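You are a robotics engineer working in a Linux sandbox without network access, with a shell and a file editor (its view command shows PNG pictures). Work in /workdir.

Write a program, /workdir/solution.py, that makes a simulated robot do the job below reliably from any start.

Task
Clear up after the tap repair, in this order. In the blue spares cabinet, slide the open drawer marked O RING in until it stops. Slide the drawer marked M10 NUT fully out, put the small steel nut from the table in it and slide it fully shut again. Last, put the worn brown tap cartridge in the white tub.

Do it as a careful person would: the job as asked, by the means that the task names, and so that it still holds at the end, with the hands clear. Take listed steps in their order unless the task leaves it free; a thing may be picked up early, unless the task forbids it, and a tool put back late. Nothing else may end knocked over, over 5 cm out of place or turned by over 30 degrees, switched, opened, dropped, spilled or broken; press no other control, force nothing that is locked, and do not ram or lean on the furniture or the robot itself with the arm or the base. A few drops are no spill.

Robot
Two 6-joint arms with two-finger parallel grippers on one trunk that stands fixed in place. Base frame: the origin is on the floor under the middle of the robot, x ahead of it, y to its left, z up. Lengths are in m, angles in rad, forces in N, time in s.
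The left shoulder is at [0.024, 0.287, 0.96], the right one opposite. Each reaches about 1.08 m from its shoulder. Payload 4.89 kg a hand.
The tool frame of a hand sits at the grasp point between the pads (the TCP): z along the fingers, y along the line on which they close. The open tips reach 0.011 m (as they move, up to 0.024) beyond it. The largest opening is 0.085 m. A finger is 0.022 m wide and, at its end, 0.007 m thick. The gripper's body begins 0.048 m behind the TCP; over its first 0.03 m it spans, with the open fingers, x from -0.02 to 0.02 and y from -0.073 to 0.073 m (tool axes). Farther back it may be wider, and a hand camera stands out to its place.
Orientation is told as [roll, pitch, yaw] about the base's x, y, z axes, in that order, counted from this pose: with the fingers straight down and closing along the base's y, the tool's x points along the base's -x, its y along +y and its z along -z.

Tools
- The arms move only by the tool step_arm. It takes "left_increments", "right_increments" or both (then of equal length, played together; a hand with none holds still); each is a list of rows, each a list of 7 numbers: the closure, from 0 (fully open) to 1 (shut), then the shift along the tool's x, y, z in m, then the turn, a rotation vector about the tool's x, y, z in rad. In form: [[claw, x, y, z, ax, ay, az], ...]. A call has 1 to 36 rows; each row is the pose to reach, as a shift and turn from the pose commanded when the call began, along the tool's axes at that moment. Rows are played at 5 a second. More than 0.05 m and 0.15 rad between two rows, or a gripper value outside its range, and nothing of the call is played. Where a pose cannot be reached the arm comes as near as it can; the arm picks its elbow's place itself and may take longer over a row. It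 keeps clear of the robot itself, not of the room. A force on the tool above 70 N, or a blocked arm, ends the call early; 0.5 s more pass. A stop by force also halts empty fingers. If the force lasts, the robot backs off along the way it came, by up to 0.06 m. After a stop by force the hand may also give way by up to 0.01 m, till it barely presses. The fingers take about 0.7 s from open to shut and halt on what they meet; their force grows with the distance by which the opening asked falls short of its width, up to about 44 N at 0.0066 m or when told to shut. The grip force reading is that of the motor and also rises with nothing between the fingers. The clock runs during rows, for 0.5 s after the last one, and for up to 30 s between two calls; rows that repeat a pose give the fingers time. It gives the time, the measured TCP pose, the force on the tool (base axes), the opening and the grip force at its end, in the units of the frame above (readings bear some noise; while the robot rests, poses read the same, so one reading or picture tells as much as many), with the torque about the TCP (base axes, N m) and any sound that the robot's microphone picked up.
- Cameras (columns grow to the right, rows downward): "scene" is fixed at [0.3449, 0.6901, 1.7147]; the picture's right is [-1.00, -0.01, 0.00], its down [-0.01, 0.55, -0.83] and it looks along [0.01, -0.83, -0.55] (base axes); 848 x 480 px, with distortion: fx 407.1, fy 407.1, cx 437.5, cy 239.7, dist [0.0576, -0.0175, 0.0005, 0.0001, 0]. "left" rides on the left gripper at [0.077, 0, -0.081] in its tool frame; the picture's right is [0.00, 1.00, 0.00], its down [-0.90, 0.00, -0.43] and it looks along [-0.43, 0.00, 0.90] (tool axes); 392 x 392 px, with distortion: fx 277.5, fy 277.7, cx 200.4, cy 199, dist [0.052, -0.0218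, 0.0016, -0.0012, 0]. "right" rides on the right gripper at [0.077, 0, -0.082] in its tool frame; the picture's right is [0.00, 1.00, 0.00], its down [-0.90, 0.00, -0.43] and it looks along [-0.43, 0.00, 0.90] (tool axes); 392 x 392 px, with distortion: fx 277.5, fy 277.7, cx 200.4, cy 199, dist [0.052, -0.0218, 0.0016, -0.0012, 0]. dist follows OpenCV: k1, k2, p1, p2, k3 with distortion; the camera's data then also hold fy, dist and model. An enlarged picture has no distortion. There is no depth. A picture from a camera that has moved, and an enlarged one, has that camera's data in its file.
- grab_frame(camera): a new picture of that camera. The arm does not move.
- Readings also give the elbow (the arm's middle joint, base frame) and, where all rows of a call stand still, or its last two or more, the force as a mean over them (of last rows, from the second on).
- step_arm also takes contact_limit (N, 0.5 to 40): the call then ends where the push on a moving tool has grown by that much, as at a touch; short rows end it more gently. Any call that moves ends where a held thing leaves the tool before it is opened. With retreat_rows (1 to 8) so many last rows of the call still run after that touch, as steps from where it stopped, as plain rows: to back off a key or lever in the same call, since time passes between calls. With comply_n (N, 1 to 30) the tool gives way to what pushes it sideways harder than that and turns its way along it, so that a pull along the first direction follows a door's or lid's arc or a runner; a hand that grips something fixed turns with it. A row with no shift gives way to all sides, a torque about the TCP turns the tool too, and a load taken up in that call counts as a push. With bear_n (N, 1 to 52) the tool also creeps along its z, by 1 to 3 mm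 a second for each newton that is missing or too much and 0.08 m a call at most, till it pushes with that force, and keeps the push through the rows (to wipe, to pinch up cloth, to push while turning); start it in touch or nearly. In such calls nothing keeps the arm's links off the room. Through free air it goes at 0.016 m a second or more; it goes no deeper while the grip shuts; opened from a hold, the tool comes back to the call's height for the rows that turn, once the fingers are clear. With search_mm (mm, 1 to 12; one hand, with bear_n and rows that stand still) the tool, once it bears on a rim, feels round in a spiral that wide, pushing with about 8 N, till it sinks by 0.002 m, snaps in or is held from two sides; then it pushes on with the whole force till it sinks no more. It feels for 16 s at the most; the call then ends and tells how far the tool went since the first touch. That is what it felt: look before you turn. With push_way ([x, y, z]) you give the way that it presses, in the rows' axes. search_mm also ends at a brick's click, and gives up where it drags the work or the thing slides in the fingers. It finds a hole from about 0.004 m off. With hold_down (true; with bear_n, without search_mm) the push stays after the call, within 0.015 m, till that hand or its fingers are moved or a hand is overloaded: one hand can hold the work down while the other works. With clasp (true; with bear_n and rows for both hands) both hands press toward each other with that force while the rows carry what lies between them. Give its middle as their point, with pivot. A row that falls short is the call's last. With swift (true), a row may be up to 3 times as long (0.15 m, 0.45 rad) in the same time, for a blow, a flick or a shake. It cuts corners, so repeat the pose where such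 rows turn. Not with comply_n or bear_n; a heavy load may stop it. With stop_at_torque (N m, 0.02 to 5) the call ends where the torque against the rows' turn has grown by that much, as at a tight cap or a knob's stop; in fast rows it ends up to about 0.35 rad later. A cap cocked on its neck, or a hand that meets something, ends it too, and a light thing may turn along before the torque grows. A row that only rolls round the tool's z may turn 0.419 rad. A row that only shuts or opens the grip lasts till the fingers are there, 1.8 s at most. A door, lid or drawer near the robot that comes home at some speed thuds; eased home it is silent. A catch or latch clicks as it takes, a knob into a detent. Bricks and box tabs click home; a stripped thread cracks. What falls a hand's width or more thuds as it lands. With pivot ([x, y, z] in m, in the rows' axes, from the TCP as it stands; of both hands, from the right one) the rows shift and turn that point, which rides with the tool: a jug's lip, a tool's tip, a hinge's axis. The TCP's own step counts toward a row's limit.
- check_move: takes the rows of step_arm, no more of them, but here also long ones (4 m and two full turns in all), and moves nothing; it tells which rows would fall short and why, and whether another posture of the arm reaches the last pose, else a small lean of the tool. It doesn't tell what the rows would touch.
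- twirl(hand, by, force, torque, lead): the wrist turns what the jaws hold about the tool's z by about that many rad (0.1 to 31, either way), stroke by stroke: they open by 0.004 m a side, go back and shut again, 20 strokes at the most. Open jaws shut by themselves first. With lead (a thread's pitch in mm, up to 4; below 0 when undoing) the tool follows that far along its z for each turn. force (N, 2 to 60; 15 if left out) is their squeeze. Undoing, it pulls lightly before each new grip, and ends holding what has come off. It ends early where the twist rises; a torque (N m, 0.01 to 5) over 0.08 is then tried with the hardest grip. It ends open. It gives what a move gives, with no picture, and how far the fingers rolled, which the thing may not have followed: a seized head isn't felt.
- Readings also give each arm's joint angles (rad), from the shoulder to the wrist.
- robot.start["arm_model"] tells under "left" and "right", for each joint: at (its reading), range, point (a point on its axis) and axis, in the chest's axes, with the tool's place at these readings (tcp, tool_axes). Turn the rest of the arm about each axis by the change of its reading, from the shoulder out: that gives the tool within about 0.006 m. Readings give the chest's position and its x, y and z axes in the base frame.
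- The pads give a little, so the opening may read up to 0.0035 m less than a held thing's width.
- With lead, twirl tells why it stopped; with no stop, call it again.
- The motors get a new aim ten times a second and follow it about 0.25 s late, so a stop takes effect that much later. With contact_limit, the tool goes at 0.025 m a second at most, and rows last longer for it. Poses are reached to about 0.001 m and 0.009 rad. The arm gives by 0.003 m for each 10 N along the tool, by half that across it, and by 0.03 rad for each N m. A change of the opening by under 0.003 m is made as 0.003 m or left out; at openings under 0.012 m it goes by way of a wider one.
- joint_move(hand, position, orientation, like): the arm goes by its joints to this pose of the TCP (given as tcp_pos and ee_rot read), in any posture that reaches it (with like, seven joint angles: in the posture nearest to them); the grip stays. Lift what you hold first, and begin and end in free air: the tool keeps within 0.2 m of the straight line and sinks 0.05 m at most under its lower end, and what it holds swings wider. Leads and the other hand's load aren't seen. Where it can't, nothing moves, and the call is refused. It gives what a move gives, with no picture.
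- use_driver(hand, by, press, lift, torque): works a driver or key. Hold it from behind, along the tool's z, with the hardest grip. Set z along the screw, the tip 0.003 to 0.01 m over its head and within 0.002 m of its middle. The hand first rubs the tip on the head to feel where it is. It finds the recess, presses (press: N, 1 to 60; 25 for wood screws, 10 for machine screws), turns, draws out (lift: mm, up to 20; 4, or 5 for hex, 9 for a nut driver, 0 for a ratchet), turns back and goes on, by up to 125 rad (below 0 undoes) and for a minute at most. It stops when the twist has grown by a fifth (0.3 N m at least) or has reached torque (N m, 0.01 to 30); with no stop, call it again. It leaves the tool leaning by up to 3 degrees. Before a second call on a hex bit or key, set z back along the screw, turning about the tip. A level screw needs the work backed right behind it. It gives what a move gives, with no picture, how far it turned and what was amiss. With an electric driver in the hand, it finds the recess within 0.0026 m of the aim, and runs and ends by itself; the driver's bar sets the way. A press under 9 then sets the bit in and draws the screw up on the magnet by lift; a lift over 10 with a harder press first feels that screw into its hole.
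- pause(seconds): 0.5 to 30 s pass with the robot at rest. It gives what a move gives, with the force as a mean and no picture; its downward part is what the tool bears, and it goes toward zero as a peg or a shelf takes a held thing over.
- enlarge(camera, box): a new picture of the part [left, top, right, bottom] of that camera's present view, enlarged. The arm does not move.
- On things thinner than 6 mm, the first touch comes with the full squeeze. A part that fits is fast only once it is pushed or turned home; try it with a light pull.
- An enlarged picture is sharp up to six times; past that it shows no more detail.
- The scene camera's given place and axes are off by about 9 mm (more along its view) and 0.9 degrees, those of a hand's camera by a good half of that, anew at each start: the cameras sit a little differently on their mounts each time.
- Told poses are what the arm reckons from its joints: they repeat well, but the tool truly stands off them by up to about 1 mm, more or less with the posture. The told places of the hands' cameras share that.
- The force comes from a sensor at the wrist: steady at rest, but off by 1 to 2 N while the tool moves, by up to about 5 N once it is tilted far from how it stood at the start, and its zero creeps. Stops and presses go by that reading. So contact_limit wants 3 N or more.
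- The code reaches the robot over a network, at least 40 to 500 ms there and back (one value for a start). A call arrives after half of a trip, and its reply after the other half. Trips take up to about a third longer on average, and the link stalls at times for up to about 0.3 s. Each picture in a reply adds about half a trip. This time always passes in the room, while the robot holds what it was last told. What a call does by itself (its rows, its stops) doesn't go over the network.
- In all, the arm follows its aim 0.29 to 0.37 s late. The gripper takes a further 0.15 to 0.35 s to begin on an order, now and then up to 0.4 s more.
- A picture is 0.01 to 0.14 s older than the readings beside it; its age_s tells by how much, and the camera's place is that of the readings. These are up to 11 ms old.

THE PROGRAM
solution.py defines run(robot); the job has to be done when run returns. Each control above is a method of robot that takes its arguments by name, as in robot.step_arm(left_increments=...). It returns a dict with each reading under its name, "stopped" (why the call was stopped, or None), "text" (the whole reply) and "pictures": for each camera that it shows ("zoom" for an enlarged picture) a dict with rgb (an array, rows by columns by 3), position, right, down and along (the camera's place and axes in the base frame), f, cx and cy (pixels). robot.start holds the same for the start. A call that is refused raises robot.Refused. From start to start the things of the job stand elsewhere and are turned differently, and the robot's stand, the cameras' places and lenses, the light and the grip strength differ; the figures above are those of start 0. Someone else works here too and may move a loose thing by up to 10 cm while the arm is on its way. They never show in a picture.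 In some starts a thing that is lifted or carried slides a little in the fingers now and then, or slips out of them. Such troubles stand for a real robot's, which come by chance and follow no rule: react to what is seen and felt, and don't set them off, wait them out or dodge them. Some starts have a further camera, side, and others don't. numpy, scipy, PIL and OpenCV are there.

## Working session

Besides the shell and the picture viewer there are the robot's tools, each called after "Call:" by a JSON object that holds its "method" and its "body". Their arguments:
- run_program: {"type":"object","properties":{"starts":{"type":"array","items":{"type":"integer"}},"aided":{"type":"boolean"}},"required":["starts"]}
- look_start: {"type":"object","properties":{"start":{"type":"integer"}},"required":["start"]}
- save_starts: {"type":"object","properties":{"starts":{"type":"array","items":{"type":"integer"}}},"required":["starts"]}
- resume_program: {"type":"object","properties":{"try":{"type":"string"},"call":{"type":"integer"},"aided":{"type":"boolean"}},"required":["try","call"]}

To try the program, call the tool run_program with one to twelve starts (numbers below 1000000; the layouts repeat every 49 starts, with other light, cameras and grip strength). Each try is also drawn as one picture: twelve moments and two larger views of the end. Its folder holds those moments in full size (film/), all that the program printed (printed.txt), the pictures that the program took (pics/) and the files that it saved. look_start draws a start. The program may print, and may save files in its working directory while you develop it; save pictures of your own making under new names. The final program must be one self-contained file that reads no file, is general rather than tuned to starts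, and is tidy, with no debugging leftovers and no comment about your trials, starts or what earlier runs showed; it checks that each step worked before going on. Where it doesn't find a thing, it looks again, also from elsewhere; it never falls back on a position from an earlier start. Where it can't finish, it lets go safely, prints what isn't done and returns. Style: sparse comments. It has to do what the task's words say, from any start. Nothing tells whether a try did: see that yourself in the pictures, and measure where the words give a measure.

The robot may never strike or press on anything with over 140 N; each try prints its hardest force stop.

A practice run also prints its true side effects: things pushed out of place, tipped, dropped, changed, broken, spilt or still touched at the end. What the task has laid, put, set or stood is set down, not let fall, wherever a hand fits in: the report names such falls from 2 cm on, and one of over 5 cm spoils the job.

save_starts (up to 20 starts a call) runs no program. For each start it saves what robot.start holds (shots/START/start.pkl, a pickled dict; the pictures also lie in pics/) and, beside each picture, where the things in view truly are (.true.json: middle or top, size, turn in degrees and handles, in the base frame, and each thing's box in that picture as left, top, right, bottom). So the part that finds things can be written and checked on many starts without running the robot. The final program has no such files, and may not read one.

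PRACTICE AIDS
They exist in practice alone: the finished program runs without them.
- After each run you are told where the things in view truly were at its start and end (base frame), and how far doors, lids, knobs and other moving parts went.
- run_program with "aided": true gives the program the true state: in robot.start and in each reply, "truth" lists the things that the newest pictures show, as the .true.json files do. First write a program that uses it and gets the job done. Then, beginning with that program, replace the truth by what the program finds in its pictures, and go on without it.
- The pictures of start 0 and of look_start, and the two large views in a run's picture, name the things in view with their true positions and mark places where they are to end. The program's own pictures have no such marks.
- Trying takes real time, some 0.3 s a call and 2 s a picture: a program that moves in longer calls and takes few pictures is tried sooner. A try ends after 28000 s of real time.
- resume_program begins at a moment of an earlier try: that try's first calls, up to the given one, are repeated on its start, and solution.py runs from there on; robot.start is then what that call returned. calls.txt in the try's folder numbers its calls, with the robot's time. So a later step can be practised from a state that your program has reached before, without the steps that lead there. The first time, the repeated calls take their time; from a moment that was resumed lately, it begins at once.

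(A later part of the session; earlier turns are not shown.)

Call:
{"method": "run_program", "body": {"starts": [157,160,168,169,171,172,173,174,188]}}

```text
start 157: the program ran to its end; ended at 189 s after 101 calls; force stops 0; side effects: none; picture: runs/018_start157/film.png
truly, at the start (base frame, m): O ring drawer middle [0.499, 0.1, 1.133], slid to 0.12 (shut 0.0, open 0.12); M10 nut drawer middle [0.619, -0.03, 1.224], slid to 0.0 (shut 0.0, open 0.12); steel nut middle [0.372, 0.12, 0.882], turned 176.0 degrees; worn tap cartridge middle [0.429, 0.019, 0.891], turned 122.0 degrees; food tub middle [0.336, -0.155, 0.912], turned -160.0 degrees; table foot drawer middle [0.619, -0.16, 1.406], slid to 0.0 (shut 0.0, open 0.12); 13 A fuse drawer middle [0.619, 0.23, 1.406], slid to 0.0 (shut 0.0, open 0.12); wall plug drawer middle [0.619, 0.1, 1.406], slid to 0.0 (shut 0.0, open 0.12); rack clip drawer middle [0.619, -0.03, 1.406], slid to 0.0 (shut 0.0, open 0.12); spray rose drawer middle [0.619, -0.16, 1.315], slid to 0.0 (shut 0.0, open 0.12); cold cartridge drawer middle [0.619, 0.23, 1.315], slid to 0.0 (shut 0.0, open 0.12); wash jet drawer middle [0.619, 0.1, 1.315], slid to 0.0 (shut 0.0, open 0.12); 13 A fuse middle [0.664, 0.197, 1.389], turned -84.0 degrees; rinse jet drawer middle [0.619, -0.03, 1.315], slid to 0.0 (shut 0.0, open 0.12); 13 A fuse middle [0.666, 0.228, 1.389], turned -100.0 degrees; cold tap cartridge middle [0.635, 0.201, 1.306], turned 0.0 degrees
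truly, at the end (base frame, m): O ring drawer middle [0.619, 0.1, 1.133], slid to -0.0 (shut 0.0, open 0.12); M10 nut drawer middle [0.619, -0.03, 1.224], slid to -0.0 (shut 0.0, open 0.12); steel nut middle [0.637, -0.03, 1.206], turned -78.0 degrees; worn tap cartridge middle [0.334, -0.154, 0.895], turned 137.0 degrees; food tub middle [0.336, -0.155, 0.912], turned -160.0 degrees; M8 nut middle [0.617, 0.1, 1.207], turned -3.0 degrees; M8 nut drawer middle [0.619, 0.1, 1.224], slid to 0.0 (shut 0.0, open 0.12); O ring seal middle [0.616, 0.1, 1.114], turned -141.0 degrees; adjustable spanner middle [0.4, 0.25, 0.888], turned -96.0 degrees; M6 nut drawer middle [0.619, 0.23, 1.224], slid to 0.0 (shut 0.0, open 0.12); hose washer drawer middle [0.619, 0.23, 1.133], slid to 0.0 (shut 0.0, open 0.12); hose washer middle [0.614, 0.257, 1.114], turned -1.0 degrees; wash jet drawer middle [0.619, 0.1, 1.315], slid to 0.0 (shut 0.0, open 0.12); cross screwdriver middle [0.29, 0.32, 0.895], turned -82.0 degrees; cold cartridge drawer middle [0.619, 0.23, 1.315], slid to 0.0 (shut 0.0, open 0.12); cold tap cartridge middle [0.635, 0.201, 1.306], turned 0.0 degrees
truly, parts that move: O ring drawer slides from 0 (shut) to 120 (open) mm: 120 at the start, -0 to 120 on the way, -0 at the end; M10 nut drawer slides from 0 (shut) to 120 (open) mm: 0 at the start, 0 to 120 on the way, -0 at the end; table foot drawer slides from 0 (shut) to 120 (open) mm: 0 at the start, 0 to 0 on the way, 0 at the end; 13 A fuse drawer slides from 0 (shut) to 120 (open) mm: 0 at the start, 0 to 0 on the way, 0 at the end; wall plug drawer slides from 0 (shut) to 120 (open) mm: 0 at the start, 0 to 0 on the way, 0 at the end; rack clip drawer slides from 0 (shut) to 120 (open) mm: 0 at the start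, 0 to 0 on the way, 0 at the end; spray rose drawer slides from 0 (shut) to 120 (open) mm: 0 at the start, 0 to 0 on the way, 0 at the end; cold cartridge drawer slides from 0 (shut) to 120 (open) mm: 0 at the start, 0 to 0 on the way, 0 at the end

start 160: the program ran to its end; ended at 194 s after 101 calls; force stops 0; side effects: none; picture: runs/018_start160/film.png
truly, at the start (base frame, m): O ring drawer middle [0.549, 0.1, 1.133], slid to 0.12 (shut 0.0, open 0.12); M10 nut drawer middle [0.669, -0.03, 1.224], slid to 0.0 (shut 0.0, open 0.12); steel nut middle [0.308, 0.172, 0.882], turned 119.0 degrees; worn tap cartridge middle [0.335, 0.02, 0.891], turned -167.0 degrees; food tub middle [0.441, -0.144, 0.912], turned -108.0 degrees; table foot drawer middle [0.669, -0.16, 1.406], slid to 0.0 (shut 0.0, open 0.12); wall plug drawer middle [0.669, 0.1, 1.406], slid to 0.0 (shut 0.0, open 0.12); 13 A fuse drawer middle [0.669, 0.23, 1.406], slid to 0.0 (shut 0.0, open 0.12); rack clip drawer middle [0.669, -0.03, 1.406], slid to 0.0 (shut 0.0, open 0.12); spray rose drawer middle [0.669, -0.16, 1.315], slid to 0.0 (shut 0.0, open 0.12); wash jet drawer middle [0.669, 0.1, 1.315], slid to 0.0 (shut 0.0, open 0.12); cold cartridge drawer middle [0.669, 0.23, 1.315], slid to 0.0 (shut 0.0, open 0.12); rinse jet drawer middle [0.669, -0.03, 1.315], slid to 0.0 (shut 0.0, open 0.12); 5 A fuse drawer middle [0.669, 0.36, 1.406], slid to 0.0 (shut 0.0, open 0.12); gland nut drawer middle [0.669, -0.16, 1.224], slid to 0.0 (shut 0.0, open 0.12); M8 nut drawer middle [0.669, 0.1, 1.224], slid to 0.0 (shut 0.0, open 0.12)
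truly, at the end (base frame, m): O ring drawer middle [0.669, 0.1, 1.133], slid to -0.0 (shut 0.0, open 0.12); M10 nut drawer middle [0.669, -0.03, 1.224], slid to -0.0 (shut 0.0, open 0.12); worn tap cartridge middle [0.439, -0.144, 0.895], turned -166.0 degrees; food tub middle [0.441, -0.144, 0.912], turned -108.0 degrees; M8 nut drawer middle [0.669, 0.1, 1.224], slid to 0.0 (shut 0.0, open 0.12); O ring seal middle [0.666, 0.1, 1.114], turned -141.0 degrees; adjustable spanner middle [0.45, 0.25, 0.888], turned -96.0 degrees; M6 nut drawer middle [0.669, 0.23, 1.224], slid to 0.0 (shut 0.0, open 0.12); hose washer drawer middle [0.669, 0.23, 1.133], slid to 0.0 (shut 0.0, open 0.12); wash jet drawer middle [0.669, 0.1, 1.315], slid to 0.0 (shut 0.0, open 0.12); cross screwdriver middle [0.34, 0.32, 0.895], turned -82.0 degrees; cold cartridge drawer middle [0.669, 0.23, 1.315], slid to 0.0 (shut 0.0, open 0.12); fibre washer drawer middle [0.669, -0.03, 1.133], slid to 0.0 (shut 0.0, open 0.12); O ring seal middle [0.715, 0.127, 1.114], turned -8.0 degrees; O ring seal middle [0.715, 0.098, 1.114], turned -136.0 degrees; O ring seal middle [0.712, 0.07, 1.114], turned -121.0 degrees
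truly, parts that move: O ring drawer slides from 0 (shut) to 120 (open) mm: 120 at the start, -0 to 120 on the way, -0 at the end; M10 nut drawer slides from 0 (shut) to 120 (open) mm: 0 at the start, 0 to 120 on the way, -0 at the end; table foot drawer slides from 0 (shut) to 120 (open) mm: 0 at the start, 0 to 0 on the way, 0 at the end; wall plug drawer slides from 0 (shut) to 120 (open) mm: 0 at the start, 0 to 0 on the way, 0 at the end; 13 A fuse drawer slides from 0 (shut) to 120 (open) mm: 0 at the start, 0 to 0 on the way, 0 at the end; rack clip drawer slides from 0 (shut) to 120 (open) mm: 0 at the start, 0 to 0 on the way, 0 at the end; spray rose drawer slides from 0 (shut) to 120 (open) mm: 0 at the start, 0 to 0 on the way, 0 at the end; wash jet drawer slides from 0 (shut) to 120 (open) mm: 0 at the start, 0 to 0 on the way, 0 at the end

start 168: the program ran to its end; ended at 196 s after 102 calls; force stops 0; side effects: none; picture: runs/018_start168/film.png
truly, at the start (base frame, m): O ring drawer middle [0.499, 0.15, 1.133], slid to 0.12 (shut 0.0, open 0.12); M10 nut drawer middle [0.619, 0.02, 1.224], slid to 0.0 (shut 0.0, open 0.12); steel nut middle [0.426, 0.083, 0.882], turned 67.0 degrees; worn tap cartridge middle [0.344, 0.122, 0.891], turned -103.0 degrees; food tub middle [0.315, -0.104, 0.912], turned -151.0 degrees; gland nut drawer middle [0.619, -0.11, 1.224], slid to 0.0 (shut 0.0, open 0.12); spray rose drawer middle [0.619, -0.11, 1.315], slid to 0.0 (shut 0.0, open 0.12); drain seal drawer middle [0.619, -0.11, 1.133], slid to 0.0 (shut 0.0, open 0.12); table foot drawer middle [0.619, -0.11, 1.406], slid to 0.0 (shut 0.0, open 0.12); wall plug drawer middle [0.619, 0.15, 1.406], slid to 0.0 (shut 0.0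, open 0.12); 13 A fuse drawer middle [0.619, 0.28, 1.406], slid to 0.0 (shut 0.0, open 0.12); rinse jet drawer middle [0.619, 0.02, 1.315], slid to 0.0 (shut 0.0, open 0.12); fibre washer drawer middle [0.619, 0.02, 1.133], slid to 0.0 (shut 0.0, open 0.12); wash jet drawer middle [0.619, 0.15, 1.315], slid to 0.0 (shut 0.0, open 0.12); cold cartridge drawer middle [0.619, 0.28, 1.315], slid to 0.0 (shut 0.0, open 0.12); rack clip drawer middle [0.619, 0.02, 1.406], slid to 0.0 (shut 0.0, open 0.12)
truly, at the end (base frame, m): O ring drawer middle [0.619, 0.15, 1.133], slid to -0.0 (shut 0.0, open 0.12); M10 nut drawer middle [0.619, 0.02, 1.224], slid to -0.0 (shut 0.0, open 0.12); steel nut middle [0.631, 0.02, 1.206], turned 74.0 degrees; worn tap cartridge middle [0.314, -0.105, 0.895], turned -149.0 degrees; food tub middle [0.315, -0.104, 0.912], turned -151.0 degrees; M8 nut drawer middle [0.619, 0.15, 1.224], slid to 0.0 (shut 0.0, open 0.12); adjustable spanner middle [0.4, 0.3, 0.888], turned -96.0 degrees; wash jet drawer middle [0.619, 0.15, 1.315], slid to 0.0 (shut 0.0, open 0.12); M6 nut drawer middle [0.619, 0.28, 1.224], slid to 0.0 (shut 0.0, open 0.12); fibre washer drawer middle [0.619, 0.02, 1.133], slid to 0.0 (shut 0.0, open 0.12); hose washer drawer middle [0.619, 0.28, 1.133], slid to 0.0 (shut 0.0, open 0.12); rinse jet drawer middle [0.619, 0.02, 1.315], slid to 0.0 (shut 0.0, open 0.12); cold cartridge drawer middle [0.619, 0.28, 1.315], slid to 0.0 (shut 0.0, open 0.12); cross screwdriver middle [0.29, 0.37, 0.895], turned -82.0 degrees; wall plug drawer middle [0.619, 0.15, 1.406], slid to 0.0 (shut 0.0, open 0.12); rack clip drawer middle [0.619, 0.02, 1.406], slid to 0.0 (shut 0.0, open 0.12)
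truly, parts that move: O ring drawer slides from 0 (shut) to 120 (open) mm: 120 at the start, -0 to 120 on the way, -0 at the end; M10 nut drawer slides from 0 (shut) to 120 (open) mm: 0 at the start, 0 to 120 on the way, -0 at the end; gland nut drawer slides from 0 (shut) to 120 (open) mm: 0 at the start, 0 to 0 on the way, 0 at the end; spray rose drawer slides from 0 (shut) to 120 (open) mm: 0 at the start, 0 to 0 on the way, 0 at the end; drain seal drawer slides from 0 (shut) to 120 (open) mm: 0 at the start, 0 to 0 on the way, 0 at the end; table foot drawer slides from 0 (shut) to 120 (open) mm: 0 at the start, 0 to 0 on the way, 0 at the end; wall plug drawer slides from 0 (shut) to 120 (open) mm: 0 at the start, 0 to 0 on the way, 0 at the end; 13 A fuse drawer slides from 0 (shut) to 120 (open) mm: 0 at the start, 0 to 0 on the way, 0 at the end

start 169: the program ran to its end; ended at 183 s after 101 calls; force stops 0; side effects: none; picture: runs/018_start169/film.png
truly, at the start (base frame, m): O ring drawer middle [0.549, 0.2, 1.133], slid to 0.12 (shut 0.0, open 0.12); M10 nut drawer middle [0.669, 0.07, 1.224], slid to 0.0 (shut 0.0, open 0.12); steel nut middle [0.322, 0.225, 0.882], turned 5.0 degrees; worn tap cartridge middle [0.493, 0.195, 0.891], turned 151.0 degrees; food tub middle [0.388, -0.036, 0.912], turned -109.0 degrees; gland nut drawer middle [0.669, -0.06, 1.224], slid to 0.0 (shut 0.0, open 0.12); spray rose drawer middle [0.669, -0.06, 1.315], slid to 0.0 (shut 0.0, open 0.12); drain seal drawer middle [0.669, -0.06, 1.133], slid to 0.0 (shut 0.0, open 0.12); table foot drawer middle [0.669, -0.06, 1.406], slid to 0.0 (shut 0.0, open 0.12); wall plug drawer middle [0.669, 0.2, 1.406], slid to 0.0 (shut 0.0, open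 0.12); table foot middle [0.716, -0.029, 1.397], turned -90.0 degrees; 13 A fuse drawer middle [0.669, 0.33, 1.406], slid to 0.0 (shut 0.0, open 0.12); rack clip drawer middle [0.669, 0.07, 1.406], slid to 0.0 (shut 0.0, open 0.12); wash jet drawer middle [0.669, 0.2, 1.315], slid to 0.0 (shut 0.0, open 0.12); M10 nut middle [0.715, 0.043, 1.207], turned -120.0 degrees; cold cartridge drawer middle [0.669, 0.33, 1.315], slid to 0.0 (shut 0.0, open 0.12)
truly, at the end (base frame, m): O ring drawer middle [0.669, 0.2, 1.133], slid to -0.0 (shut 0.0, open 0.12); M10 nut drawer middle [0.669, 0.07, 1.224], slid to -0.0 (shut 0.0, open 0.12); steel nut middle [0.69, 0.07, 1.206], turned 80.0 degrees; worn tap cartridge middle [0.386, -0.035, 0.895], turned 150.0 degrees; food tub middle [0.388, -0.036, 0.912], turned -109.0 degrees; M8 nut drawer middle [0.669, 0.2, 1.224], slid to 0.0 (shut 0.0, open 0.12); O ring seal middle [0.666, 0.2, 1.114], turned -141.0 degrees; fibre washer drawer middle [0.669, 0.07, 1.133], slid to 0.0 (shut 0.0, open 0.12); wash jet drawer middle [0.669, 0.2, 1.315], slid to 0.0 (shut 0.0, open 0.12); rinse jet drawer middle [0.669, 0.07, 1.315], slid to 0.0 (shut 0.0, open 0.12); adjustable spanner middle [0.45, 0.35, 0.888], turned -96.0 degrees; O ring seal middle [0.712, 0.17, 1.114], turned -121.0 degrees; M6 nut drawer middle [0.669, 0.33, 1.224], slid to 0.0 (shut 0.0, open 0.12); hose washer drawer middle [0.669, 0.33, 1.133], slid to 0.0 (shut 0.0, open 0.12); O ring seal middle [0.715, 0.198, 1.114], turned -136.0 degrees; gland nut drawer middle [0.669, -0.06, 1.224], slid to 0.0 (shut 0.0, open 0.12)
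truly, parts that move: O ring drawer slides from 0 (shut) to 120 (open) mm: 120 at the start, -0 to 120 on the way, -0 at the end; M10 nut drawer slides from 0 (shut) to 120 (open) mm: 0 at the start, 0 to 120 on the way, -0 at the end; gland nut drawer slides from 0 (shut) to 120 (open) mm: 0 at the start, 0 to 0 on the way, 0 at the end; spray rose drawer slides from 0 (shut) to 120 (open) mm: 0 at the start, 0 to 0 on the way, 0 at the end; drain seal drawer slides from 0 (shut) to 120 (open) mm: 0 at the start, 0 to 0 on the way, 0 at the end; table foot drawer slides from 0 (shut) to 120 (open) mm: 0 at the start, 0 to 0 on the way, 0 at the end; wall plug drawer slides from 0 (shut) to 120 (open) mm: 0 at the start, 0 to 0 on the way, 0 at the end; 13 A fuse drawer slides from 0 (shut) to 120 (open) mm: 0 at the start, 0 to 0 on the way, 0 at the end

start 171: the program ran to its end; ended at 188 s after 100 calls; force stops 0; side effects: none; picture: runs/018_start171/film.png
truly, at the start (base frame, m): O ring drawer middle [0.499, 0.15, 1.133], slid to 0.12 (shut 0.0, open 0.12); M10 nut drawer middle [0.619, 0.02, 1.224], slid to 0.0 (shut 0.0, open 0.12); steel nut middle [0.358, 0.131, 0.882], turned 87.0 degrees; worn tap cartridge middle [0.305, 0.22, 0.891], turned -165.0 degrees; food tub middle [0.39, -0.11, 0.912], turned -90.0 degrees; gland nut drawer middle [0.619, -0.11, 1.224], slid to 0.0 (shut 0.0, open 0.12); spray rose drawer middle [0.619, -0.11, 1.315], slid to 0.0 (shut 0.0, open 0.12); drain seal drawer middle [0.619, -0.11, 1.133], slid to 0.0 (shut 0.0, open 0.12); table foot drawer middle [0.619, -0.11, 1.406], slid to 0.0 (shut 0.0, open 0.12); wall plug drawer middle [0.619, 0.15, 1.406], slid to 0.0 (shut 0.0, open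 0.12); 13 A fuse drawer middle [0.619, 0.28, 1.406], slid to 0.0 (shut 0.0, open 0.12); wash jet drawer middle [0.619, 0.15, 1.315], slid to 0.0 (shut 0.0, open 0.12); rack clip drawer middle [0.619, 0.02, 1.406], slid to 0.0 (shut 0.0, open 0.12); rinse jet drawer middle [0.619, 0.02, 1.315], slid to 0.0 (shut 0.0, open 0.12); cold cartridge drawer middle [0.619, 0.28, 1.315], slid to 0.0 (shut 0.0, open 0.12); fibre washer drawer middle [0.619, 0.02, 1.133], slid to 0.0 (shut 0.0, open 0.12)
truly, at the end (base frame, m): O ring drawer middle [0.619, 0.15, 1.133], slid to -0.0 (shut 0.0, open 0.12); M10 nut drawer middle [0.619, 0.02, 1.224], slid to -0.0 (shut 0.0, open 0.12); worn tap cartridge middle [0.388, -0.11, 0.895], turned -166.0 degrees; food tub middle [0.39, -0.11, 0.912], turned -90.0 degrees; M8 nut drawer middle [0.619, 0.15, 1.224], slid to 0.0 (shut 0.0, open 0.12); adjustable spanner middle [0.4, 0.3, 0.888], turned -96.0 degrees; wash jet drawer middle [0.619, 0.15, 1.315], slid to 0.0 (shut 0.0, open 0.12); fibre washer drawer middle [0.619, 0.02, 1.133], slid to 0.0 (shut 0.0, open 0.12); M6 nut drawer middle [0.619, 0.28, 1.224], slid to 0.0 (shut 0.0, open 0.12); hose washer drawer middle [0.619, 0.28, 1.133], slid to 0.0 (shut 0.0, open 0.12); rinse jet drawer middle [0.619, 0.02, 1.315], slid to 0.0 (shut 0.0, open 0.12); cold cartridge drawer middle [0.619, 0.28, 1.315], slid to 0.0 (shut 0.0, open 0.12); cross screwdriver middle [0.29, 0.37, 0.895], turned -82.0 degrees; wall plug drawer middle [0.619, 0.15, 1.406], slid to 0.0 (shut 0.0, open 0.12); rack clip drawer middle [0.619, 0.02, 1.406], slid to 0.0 (shut 0.0, open 0.12); 13 A fuse drawer middle [0.619, 0.28, 1.406], slid to 0.0 (shut 0.0, open 0.12)
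truly, parts that move: O ring drawer slides from 0 (shut) to 120 (open) mm: 120 at the start, -0 to 120 on the way, -0 at the end; M10 nut drawer slides from 0 (shut) to 120 (open) mm: 0 at the start, 0 to 120 on the way, -0 at the end; gland nut drawer slides from 0 (shut) to 120 (open) mm: 0 at the start, 0 to 0 on the way, 0 at the end; spray rose drawer slides from 0 (shut) to 120 (open) mm: 0 at the start, 0 to 0 on the way, 0 at the end; drain seal drawer slides from 0 (shut) to 120 (open) mm: 0 at the start, 0 to 0 on the way, 0 at the end; table foot drawer slides from 0 (shut) to 120 (open) mm: 0 at the start, 0 to 0 on the way, 0 at the end; wall plug drawer slides from 0 (shut) to 120 (open) mm: 0 at the start, 0 to 0 on the way, 0 at the end; 13 A fuse drawer slides from 0 (shut) to 120 (open) mm: 0 at the start, 0 to 0 on the way, 0 at the end

start 172: the program ran to its end; ended at 189 s after 101 calls; force stops 0; side effects: none; picture: runs/018_start172/film.png
truly, at the start (base frame, m): O ring drawer middle [0.549, 0.15, 1.133], slid to 0.12 (shut 0.0, open 0.12); M10 nut drawer middle [0.669, 0.02, 1.224], slid to 0.0 (shut 0.0, open 0.12); steel nut middle [0.437, 0.104, 0.882], turned 74.0 degrees; worn tap cartridge middle [0.318, -0.014, 0.891], turned -141.0 degrees; food tub middle [0.45, -0.057, 0.912], turned 93.0 degrees; table foot drawer middle [0.669, -0.11, 1.406], slid to 0.0 (shut 0.0, open 0.12); wall plug drawer middle [0.669, 0.15, 1.406], slid to 0.0 (shut 0.0, open 0.12); rack clip drawer middle [0.669, 0.02, 1.406], slid to 0.0 (shut 0.0, open 0.12); spray rose drawer middle [0.669, -0.11, 1.315], slid to 0.0 (shut 0.0, open 0.12); 13 A fuse drawer middle [0.669, 0.28, 1.406], slid to 0.0 (shut 0.0, open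 0.12); wash jet drawer middle [0.669, 0.15, 1.315], slid to 0.0 (shut 0.0, open 0.12); rinse jet drawer middle [0.669, 0.02, 1.315], slid to 0.0 (shut 0.0, open 0.12); cold cartridge drawer middle [0.669, 0.28, 1.315], slid to 0.0 (shut 0.0, open 0.12); gland nut drawer middle [0.669, -0.11, 1.224], slid to 0.0 (shut 0.0, open 0.12); cold tap cartridge middle [0.685, 0.251, 1.306], turned 0.0 degrees; 5 A fuse drawer middle [0.669, 0.41, 1.406], slid to 0.0 (shut 0.0, open 0.12)
truly, at the end (base frame, m): O ring drawer middle [0.669, 0.15, 1.133], slid to -0.0 (shut 0.0, open 0.12); M10 nut drawer middle [0.669, 0.02, 1.224], slid to -0.0 (shut 0.0, open 0.12); steel nut middle [0.686, 0.02, 1.206], turned 81.0 degrees; worn tap cartridge middle [0.448, -0.057, 0.895], turned -170.0 degrees; food tub middle [0.45, -0.057, 0.912], turned 93.0 degrees; M8 nut drawer middle [0.669, 0.15, 1.224], slid to 0.0 (shut 0.0, open 0.12); O ring seal middle [0.666, 0.15, 1.114], turned -141.0 degrees; adjustable spanner middle [0.45, 0.3, 0.888], turned -96.0 degrees; wash jet drawer middle [0.669, 0.15, 1.315], slid to 0.0 (shut 0.0, open 0.12); M6 nut drawer middle [0.669, 0.28, 1.224], slid to 0.0 (shut 0.0, open 0.12); hose washer drawer middle [0.669, 0.28, 1.133], slid to 0.0 (shut 0.0, open 0.12); fibre washer drawer middle [0.669, 0.02, 1.133], slid to 0.0 (shut 0.0, open 0.12); O ring seal middle [0.712, 0.12, 1.114], turned -121.0 degrees; O ring seal middle [0.715, 0.148, 1.114], turned -136.0 degrees; cold cartridge drawer middle [0.669, 0.28, 1.315], slid to 0.0 (shut 0.0, open 0.12); rinse jet drawer middle [0.669, 0.02, 1.315], slid to 0.0 (shut 0.0, open 0.12)
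truly, parts that move: O ring drawer slides from 0 (shut) to 120 (open) mm: 120 at the start, -0 to 120 on the way, -0 at the end; M10 nut drawer slides from 0 (shut) to 120 (open) mm: 0 at the start, 0 to 120 on the way, -0 at the end; table foot drawer slides from 0 (shut) to 120 (open) mm: 0 at the start, 0 to 0 on the way, 0 at the end; wall plug drawer slides from 0 (shut) to 120 (open) mm: 0 at the start, 0 to 0 on the way, 0 at the end; rack clip drawer slides from 0 (shut) to 120 (open) mm: 0 at the start, 0 to 0 on the way, 0 at the end; spray rose drawer slides from 0 (shut) to 120 (open) mm: 0 at the start, 0 to 0 on the way, 0 at the end; 13 A fuse drawer slides from 0 (shut) to 120 (open) mm: 0 at the start, 0 to 0 on the way, 0 at the end; wash jet drawer slides from 0 (shut) to 120 (open) mm: 0 at the start, 0 to 0 on the way, 0 at the end

start 173: the program ran to its end; ended at 204 s after 101 calls; force stops 0; side effects: none; picture: runs/018_start173/film.png
truly, at the start (base frame, m): O ring drawer middle [0.549, 0.15, 1.133], slid to 0.12 (shut 0.0, open 0.12); M10 nut drawer middle [0.669, 0.02, 1.224], slid to 0.0 (shut 0.0, open 0.12); steel nut middle [0.312, 0.221, 0.882], turned -123.0 degrees; worn tap cartridge middle [0.336, 0.128, 0.891], turned 161.0 degrees; food tub middle [0.436, -0.056, 0.912], turned 175.0 degrees; gland nut drawer middle [0.669, -0.11, 1.224], slid to 0.0 (shut 0.0, open 0.12); spray rose drawer middle [0.669, -0.11, 1.315], slid to 0.0 (shut 0.0, open 0.12); drain seal drawer middle [0.669, -0.11, 1.133], slid to 0.0 (shut 0.0, open 0.12); table foot drawer middle [0.669, -0.11, 1.406], slid to 0.0 (shut 0.0, open 0.12); wall plug drawer middle [0.669, 0.15, 1.406], slid to 0.0 (shut 0.0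, open 0.12); 13 A fuse drawer middle [0.669, 0.28, 1.406], slid to 0.0 (shut 0.0, open 0.12); rinse jet drawer middle [0.669, 0.02, 1.315], slid to 0.0 (shut 0.0, open 0.12); fibre washer drawer middle [0.669, 0.02, 1.133], slid to 0.0 (shut 0.0, open 0.12); wash jet drawer middle [0.669, 0.15, 1.315], slid to 0.0 (shut 0.0, open 0.12); cold cartridge drawer middle [0.669, 0.28, 1.315], slid to 0.0 (shut 0.0, open 0.12); rack clip drawer middle [0.669, 0.02, 1.406], slid to 0.0 (shut 0.0, open 0.12)
truly, at the end (base frame, m): O ring drawer middle [0.669, 0.15, 1.133], slid to -0.0 (shut 0.0, open 0.12); M10 nut drawer middle [0.669, 0.02, 1.224], slid to -0.0 (shut 0.0, open 0.12); worn tap cartridge middle [0.434, -0.056, 0.895], turned 177.0 degrees; food tub middle [0.436, -0.056, 0.912], turned 175.0 degrees; M8 nut drawer middle [0.669, 0.15, 1.224], slid to 0.0 (shut 0.0, open 0.12); adjustable spanner middle [0.45, 0.3, 0.888], turned -96.0 degrees; wash jet drawer middle [0.669, 0.15, 1.315], slid to 0.0 (shut 0.0, open 0.12); fibre washer drawer middle [0.669, 0.02, 1.133], slid to 0.0 (shut 0.0, open 0.12); M6 nut drawer middle [0.669, 0.28, 1.224], slid to 0.0 (shut 0.0, open 0.12); hose washer drawer middle [0.669, 0.28, 1.133], slid to 0.0 (shut 0.0, open 0.12); rinse jet drawer middle [0.669, 0.02, 1.315], slid to 0.0 (shut 0.0, open 0.12); cold cartridge drawer middle [0.669, 0.28, 1.315], slid to 0.0 (shut 0.0, open 0.12); cross screwdriver middle [0.34, 0.37, 0.895], turned -82.0 degrees; wall plug drawer middle [0.669, 0.15, 1.406], slid to 0.0 (shut 0.0, open 0.12); rack clip drawer middle [0.669, 0.02, 1.406], slid to 0.0 (shut 0.0, open 0.12); 13 A fuse drawer middle [0.669, 0.28, 1.406], slid to 0.0 (shut 0.0, open 0.12)
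truly, parts that move: O ring drawer slides from 0 (shut) to 120 (open) mm: 120 at the start, -0 to 120 on the way, -0 at the end; M10 nut drawer slides from 0 (shut) to 120 (open) mm: 0 at the start, 0 to 120 on the way, -0 at the end; gland nut drawer slides from 0 (shut) to 120 (open) mm: 0 at the start, 0 to 0 on the way, 0 at the end; spray rose drawer slides from 0 (shut) to 120 (open) mm: 0 at the start, 0 to 0 on the way, 0 at the end; drain seal drawer slides from 0 (shut) to 120 (open) mm: 0 at the start, 0 to 0 on the way, 0 at the end; table foot drawer slides from 0 (shut) to 120 (open) mm: 0 at the start, 0 to 0 on the way, 0 at the end; wall plug drawer slides from 0 (shut) to 120 (open) mm: 0 at the start, 0 to 0 on the way, 0 at the end; 13 A fuse drawer slides from 0 (shut) to 120 (open) mm: 0 at the start, 0 to 0 on the way, 0 at the end

start 174: the program ran to its end; ended at 185 s after 102 calls; force stops 0; side effects: none; picture: runs/018_start174/film.png
truly, at the start (base frame, m): O ring drawer middle [0.499, 0.2, 1.133], slid to 0.12 (shut 0.0, open 0.12); M10 nut drawer middle [0.619, 0.07, 1.224], slid to 0.0 (shut 0.0, open 0.12); steel nut middle [0.327, 0.226, 0.882], turned -143.0 degrees; worn tap cartridge middle [0.34, 0.089, 0.891], turned -21.0 degrees; food tub middle [0.374, -0.054, 0.912], turned 34.0 degrees; gland nut drawer middle [0.619, -0.06, 1.224], slid to 0.0 (shut 0.0, open 0.12); spray rose drawer middle [0.619, -0.06, 1.315], slid to 0.0 (shut 0.0, open 0.12); drain seal drawer middle [0.619, -0.06, 1.133], slid to 0.0 (shut 0.0, open 0.12); table foot middle [0.666, -0.092, 1.397], turned -96.0 degrees; table foot drawer middle [0.619, -0.06, 1.406], slid to 0.0 (shut 0.0, open 0.12); table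 foot middle [0.664, -0.058, 1.397], turned -90.0 degrees; wall plug drawer middle [0.619, 0.2, 1.406], slid to 0.0 (shut 0.0, open 0.12); table foot middle [0.666, -0.029, 1.397], turned -90.0 degrees; 13 A fuse drawer middle [0.619, 0.33, 1.406], slid to 0.0 (shut 0.0, open 0.12); wash jet drawer middle [0.619, 0.2, 1.315], slid to 0.0 (shut 0.0, open 0.12); cold cartridge drawer middle [0.619, 0.33, 1.315], slid to 0.0 (shut 0.0, open 0.12)
truly, at the end (base frame, m): O ring drawer middle [0.619, 0.2, 1.133], slid to -0.0 (shut 0.0, open 0.12); M10 nut drawer middle [0.619, 0.07, 1.224], slid to -0.0 (shut 0.0, open 0.12); steel nut middle [0.638, 0.07, 1.206], turned -76.0 degrees; worn tap cartridge middle [0.368, -0.052, 0.895], turned -22.0 degrees; food tub middle [0.374, -0.054, 0.912], turned 34.0 degrees; M8 nut drawer middle [0.619, 0.2, 1.224], slid to 0.0 (shut 0.0, open 0.12); fibre washer drawer middle [0.619, 0.07, 1.133], slid to 0.0 (shut 0.0, open 0.12); rinse jet drawer middle [0.619, 0.07, 1.315], slid to 0.0 (shut 0.0, open 0.12); adjustable spanner middle [0.4, 0.35, 0.888], turned -96.0 degrees; O ring seal middle [0.662, 0.17, 1.114], turned -121.0 degrees; M6 nut drawer middle [0.619, 0.33, 1.224], slid to 0.0 (shut 0.0, open 0.12); hose washer drawer middle [0.619, 0.33, 1.133], slid to 0.0 (shut 0.0, open 0.12); O ring seal middle [0.665, 0.198, 1.114], turned -136.0 degrees; O ring seal middle [0.665, 0.227, 1.114], turned -8.0 degrees; gland nut drawer middle [0.619, -0.06, 1.224], slid to 0.0 (shut 0.0, open 0.12); drain seal drawer middle [0.619, -0.06, 1.133], slid to 0.0 (shut 0.0, open 0.12)
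truly, parts that move: O ring drawer slides from 0 (shut) to 120 (open) mm: 120 at the start, -0 to 120 on the way, -0 at the end; M10 nut drawer slides from 0 (shut) to 120 (open) mm: 0 at the start, 0 to 120 on the way, -0 at the end; gland nut drawer slides from 0 (shut) to 120 (open) mm: 0 at the start, 0 to 0 on the way, 0 at the end; spray rose drawer slides from 0 (shut) to 120 (open) mm: 0 at the start, 0 to 0 on the way, 0 at the end; drain seal drawer slides from 0 (shut) to 120 (open) mm: 0 at the start, 0 to 0 on the way, 0 at the end; table foot drawer slides from 0 (shut) to 120 (open) mm: 0 at the start, 0 to 0 on the way, 0 at the end; wall plug drawer slides from 0 (shut) to 120 (open) mm: 0 at the start, 0 to 0 on the way, 0 at the end; 13 A fuse drawer slides from 0 (shut) to 120 (open) mm: 0 at the start, 0 to 0 on the way, 0 at the end

start 188: the program ran to its end; ended at 263 s after 124 calls; force stops 0; side effects: none; picture: runs/018_start188/film.png
truly, at the start (base frame, m): O ring drawer middle [0.499, 0.15, 1.133], slid to 0.12 (shut 0.0, open 0.12); M10 nut drawer middle [0.619, 0.02, 1.224], slid to 0.0 (shut 0.0, open 0.12); worn tap cartridge middle [0.28, 0.072, 0.891], turned 70.0 degrees; food tub middle [0.37, -0.108, 0.912], turned 104.0 degrees; gland nut drawer middle [0.619, -0.11, 1.224], slid to 0.0 (shut 0.0, open 0.12); spray rose drawer middle [0.619, -0.11, 1.315], slid to 0.0 (shut 0.0, open 0.12); drain seal drawer middle [0.619, -0.11, 1.133], slid to 0.0 (shut 0.0, open 0.12); table foot middle [0.666, -0.142, 1.397], turned -96.0 degrees; table foot drawer middle [0.619, -0.11, 1.406], slid to 0.0 (shut 0.0, open 0.12); wall plug drawer middle [0.619, 0.15, 1.406], slid to 0.0 (shut 0.0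, open 0.12); table foot middle [0.664, -0.108, 1.397], turned -90.0 degrees; 13 A fuse drawer middle [0.619, 0.28, 1.406], slid to 0.0 (shut 0.0, open 0.12); table foot middle [0.666, -0.079, 1.397], turned -90.0 degrees; wash jet drawer middle [0.619, 0.15, 1.315], slid to 0.0 (shut 0.0, open 0.12); rack clip drawer middle [0.619, 0.02, 1.406], slid to 0.0 (shut 0.0, open 0.12); rinse jet middle [0.663, -0.007, 1.304], turned -84.0 degrees
truly, at the end (base frame, m): O ring drawer middle [0.619, 0.15, 1.133], slid to -0.0 (shut 0.0, open 0.12); M10 nut drawer middle [0.619, 0.02, 1.224], slid to -0.0 (shut 0.0, open 0.12); worn tap cartridge middle [0.368, -0.11, 0.895], turned 11.0 degrees; food tub middle [0.37, -0.108, 0.912], turned 104.0 degrees; M8 nut drawer middle [0.619, 0.15, 1.224], slid to 0.0 (shut 0.0, open 0.12); O ring seal middle [0.616, 0.15, 1.114], turned -141.0 degrees; adjustable spanner middle [0.4, 0.3, 0.888], turned -96.0 degrees; wash jet drawer middle [0.619, 0.15, 1.315], slid to 0.0 (shut 0.0, open 0.12); fibre washer drawer middle [0.619, 0.02, 1.133], slid to 0.0 (shut 0.0, open 0.12); M6 nut drawer middle [0.619, 0.28, 1.224], slid to 0.0 (shut 0.0, open 0.12); hose washer drawer middle [0.619, 0.28, 1.133], slid to 0.0 (shut 0.0, open 0.12); O ring seal middle [0.662, 0.12, 1.114], turned -121.0 degrees; O ring seal middle [0.665, 0.148, 1.114], turned -136.0 degrees; rinse jet drawer middle [0.619, 0.02, 1.315], slid to 0.0 (shut 0.0, open 0.12); O ring seal middle [0.665, 0.177, 1.114], turned -8.0 degrees; cold cartridge drawer middle [0.619, 0.28, 1.315], slid to 0.0 (shut 0.0, open 0.12)
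truly, parts that move: O ring drawer slides from 0 (shut) to 120 (open) mm: 120 at the start, -0 to 120 on the way, -0 at the end; M10 nut drawer slides from 0 (shut) to 120 (open) mm: 0 at the start, 0 to 120 on the way, -0 at the end; gland nut drawer slides from 0 (shut) to 120 (open) mm: 0 at the start, 0 to 0 on the way, 0 at the end; spray rose drawer slides from 0 (shut) to 120 (open) mm: 0 at the start, 0 to 0 on the way, 0 at the end; drain seal drawer slides from 0 (shut) to 120 (open) mm: 0 at the start, 0 to 0 on the way, 0 at the end; table foot drawer slides from 0 (shut) to 120 (open) mm: 0 at the start, 0 to 0 on the way, 0 at the end; wall plug drawer slides from 0 (shut) to 120 (open) mm: 0 at the start, 0 to 0 on the way, 0 at the end; 13 A fuse drawer slides from 0 (shut) to 120 (open) mm: 0 at the start, 0 to 0 on the way, 0 at the end
```

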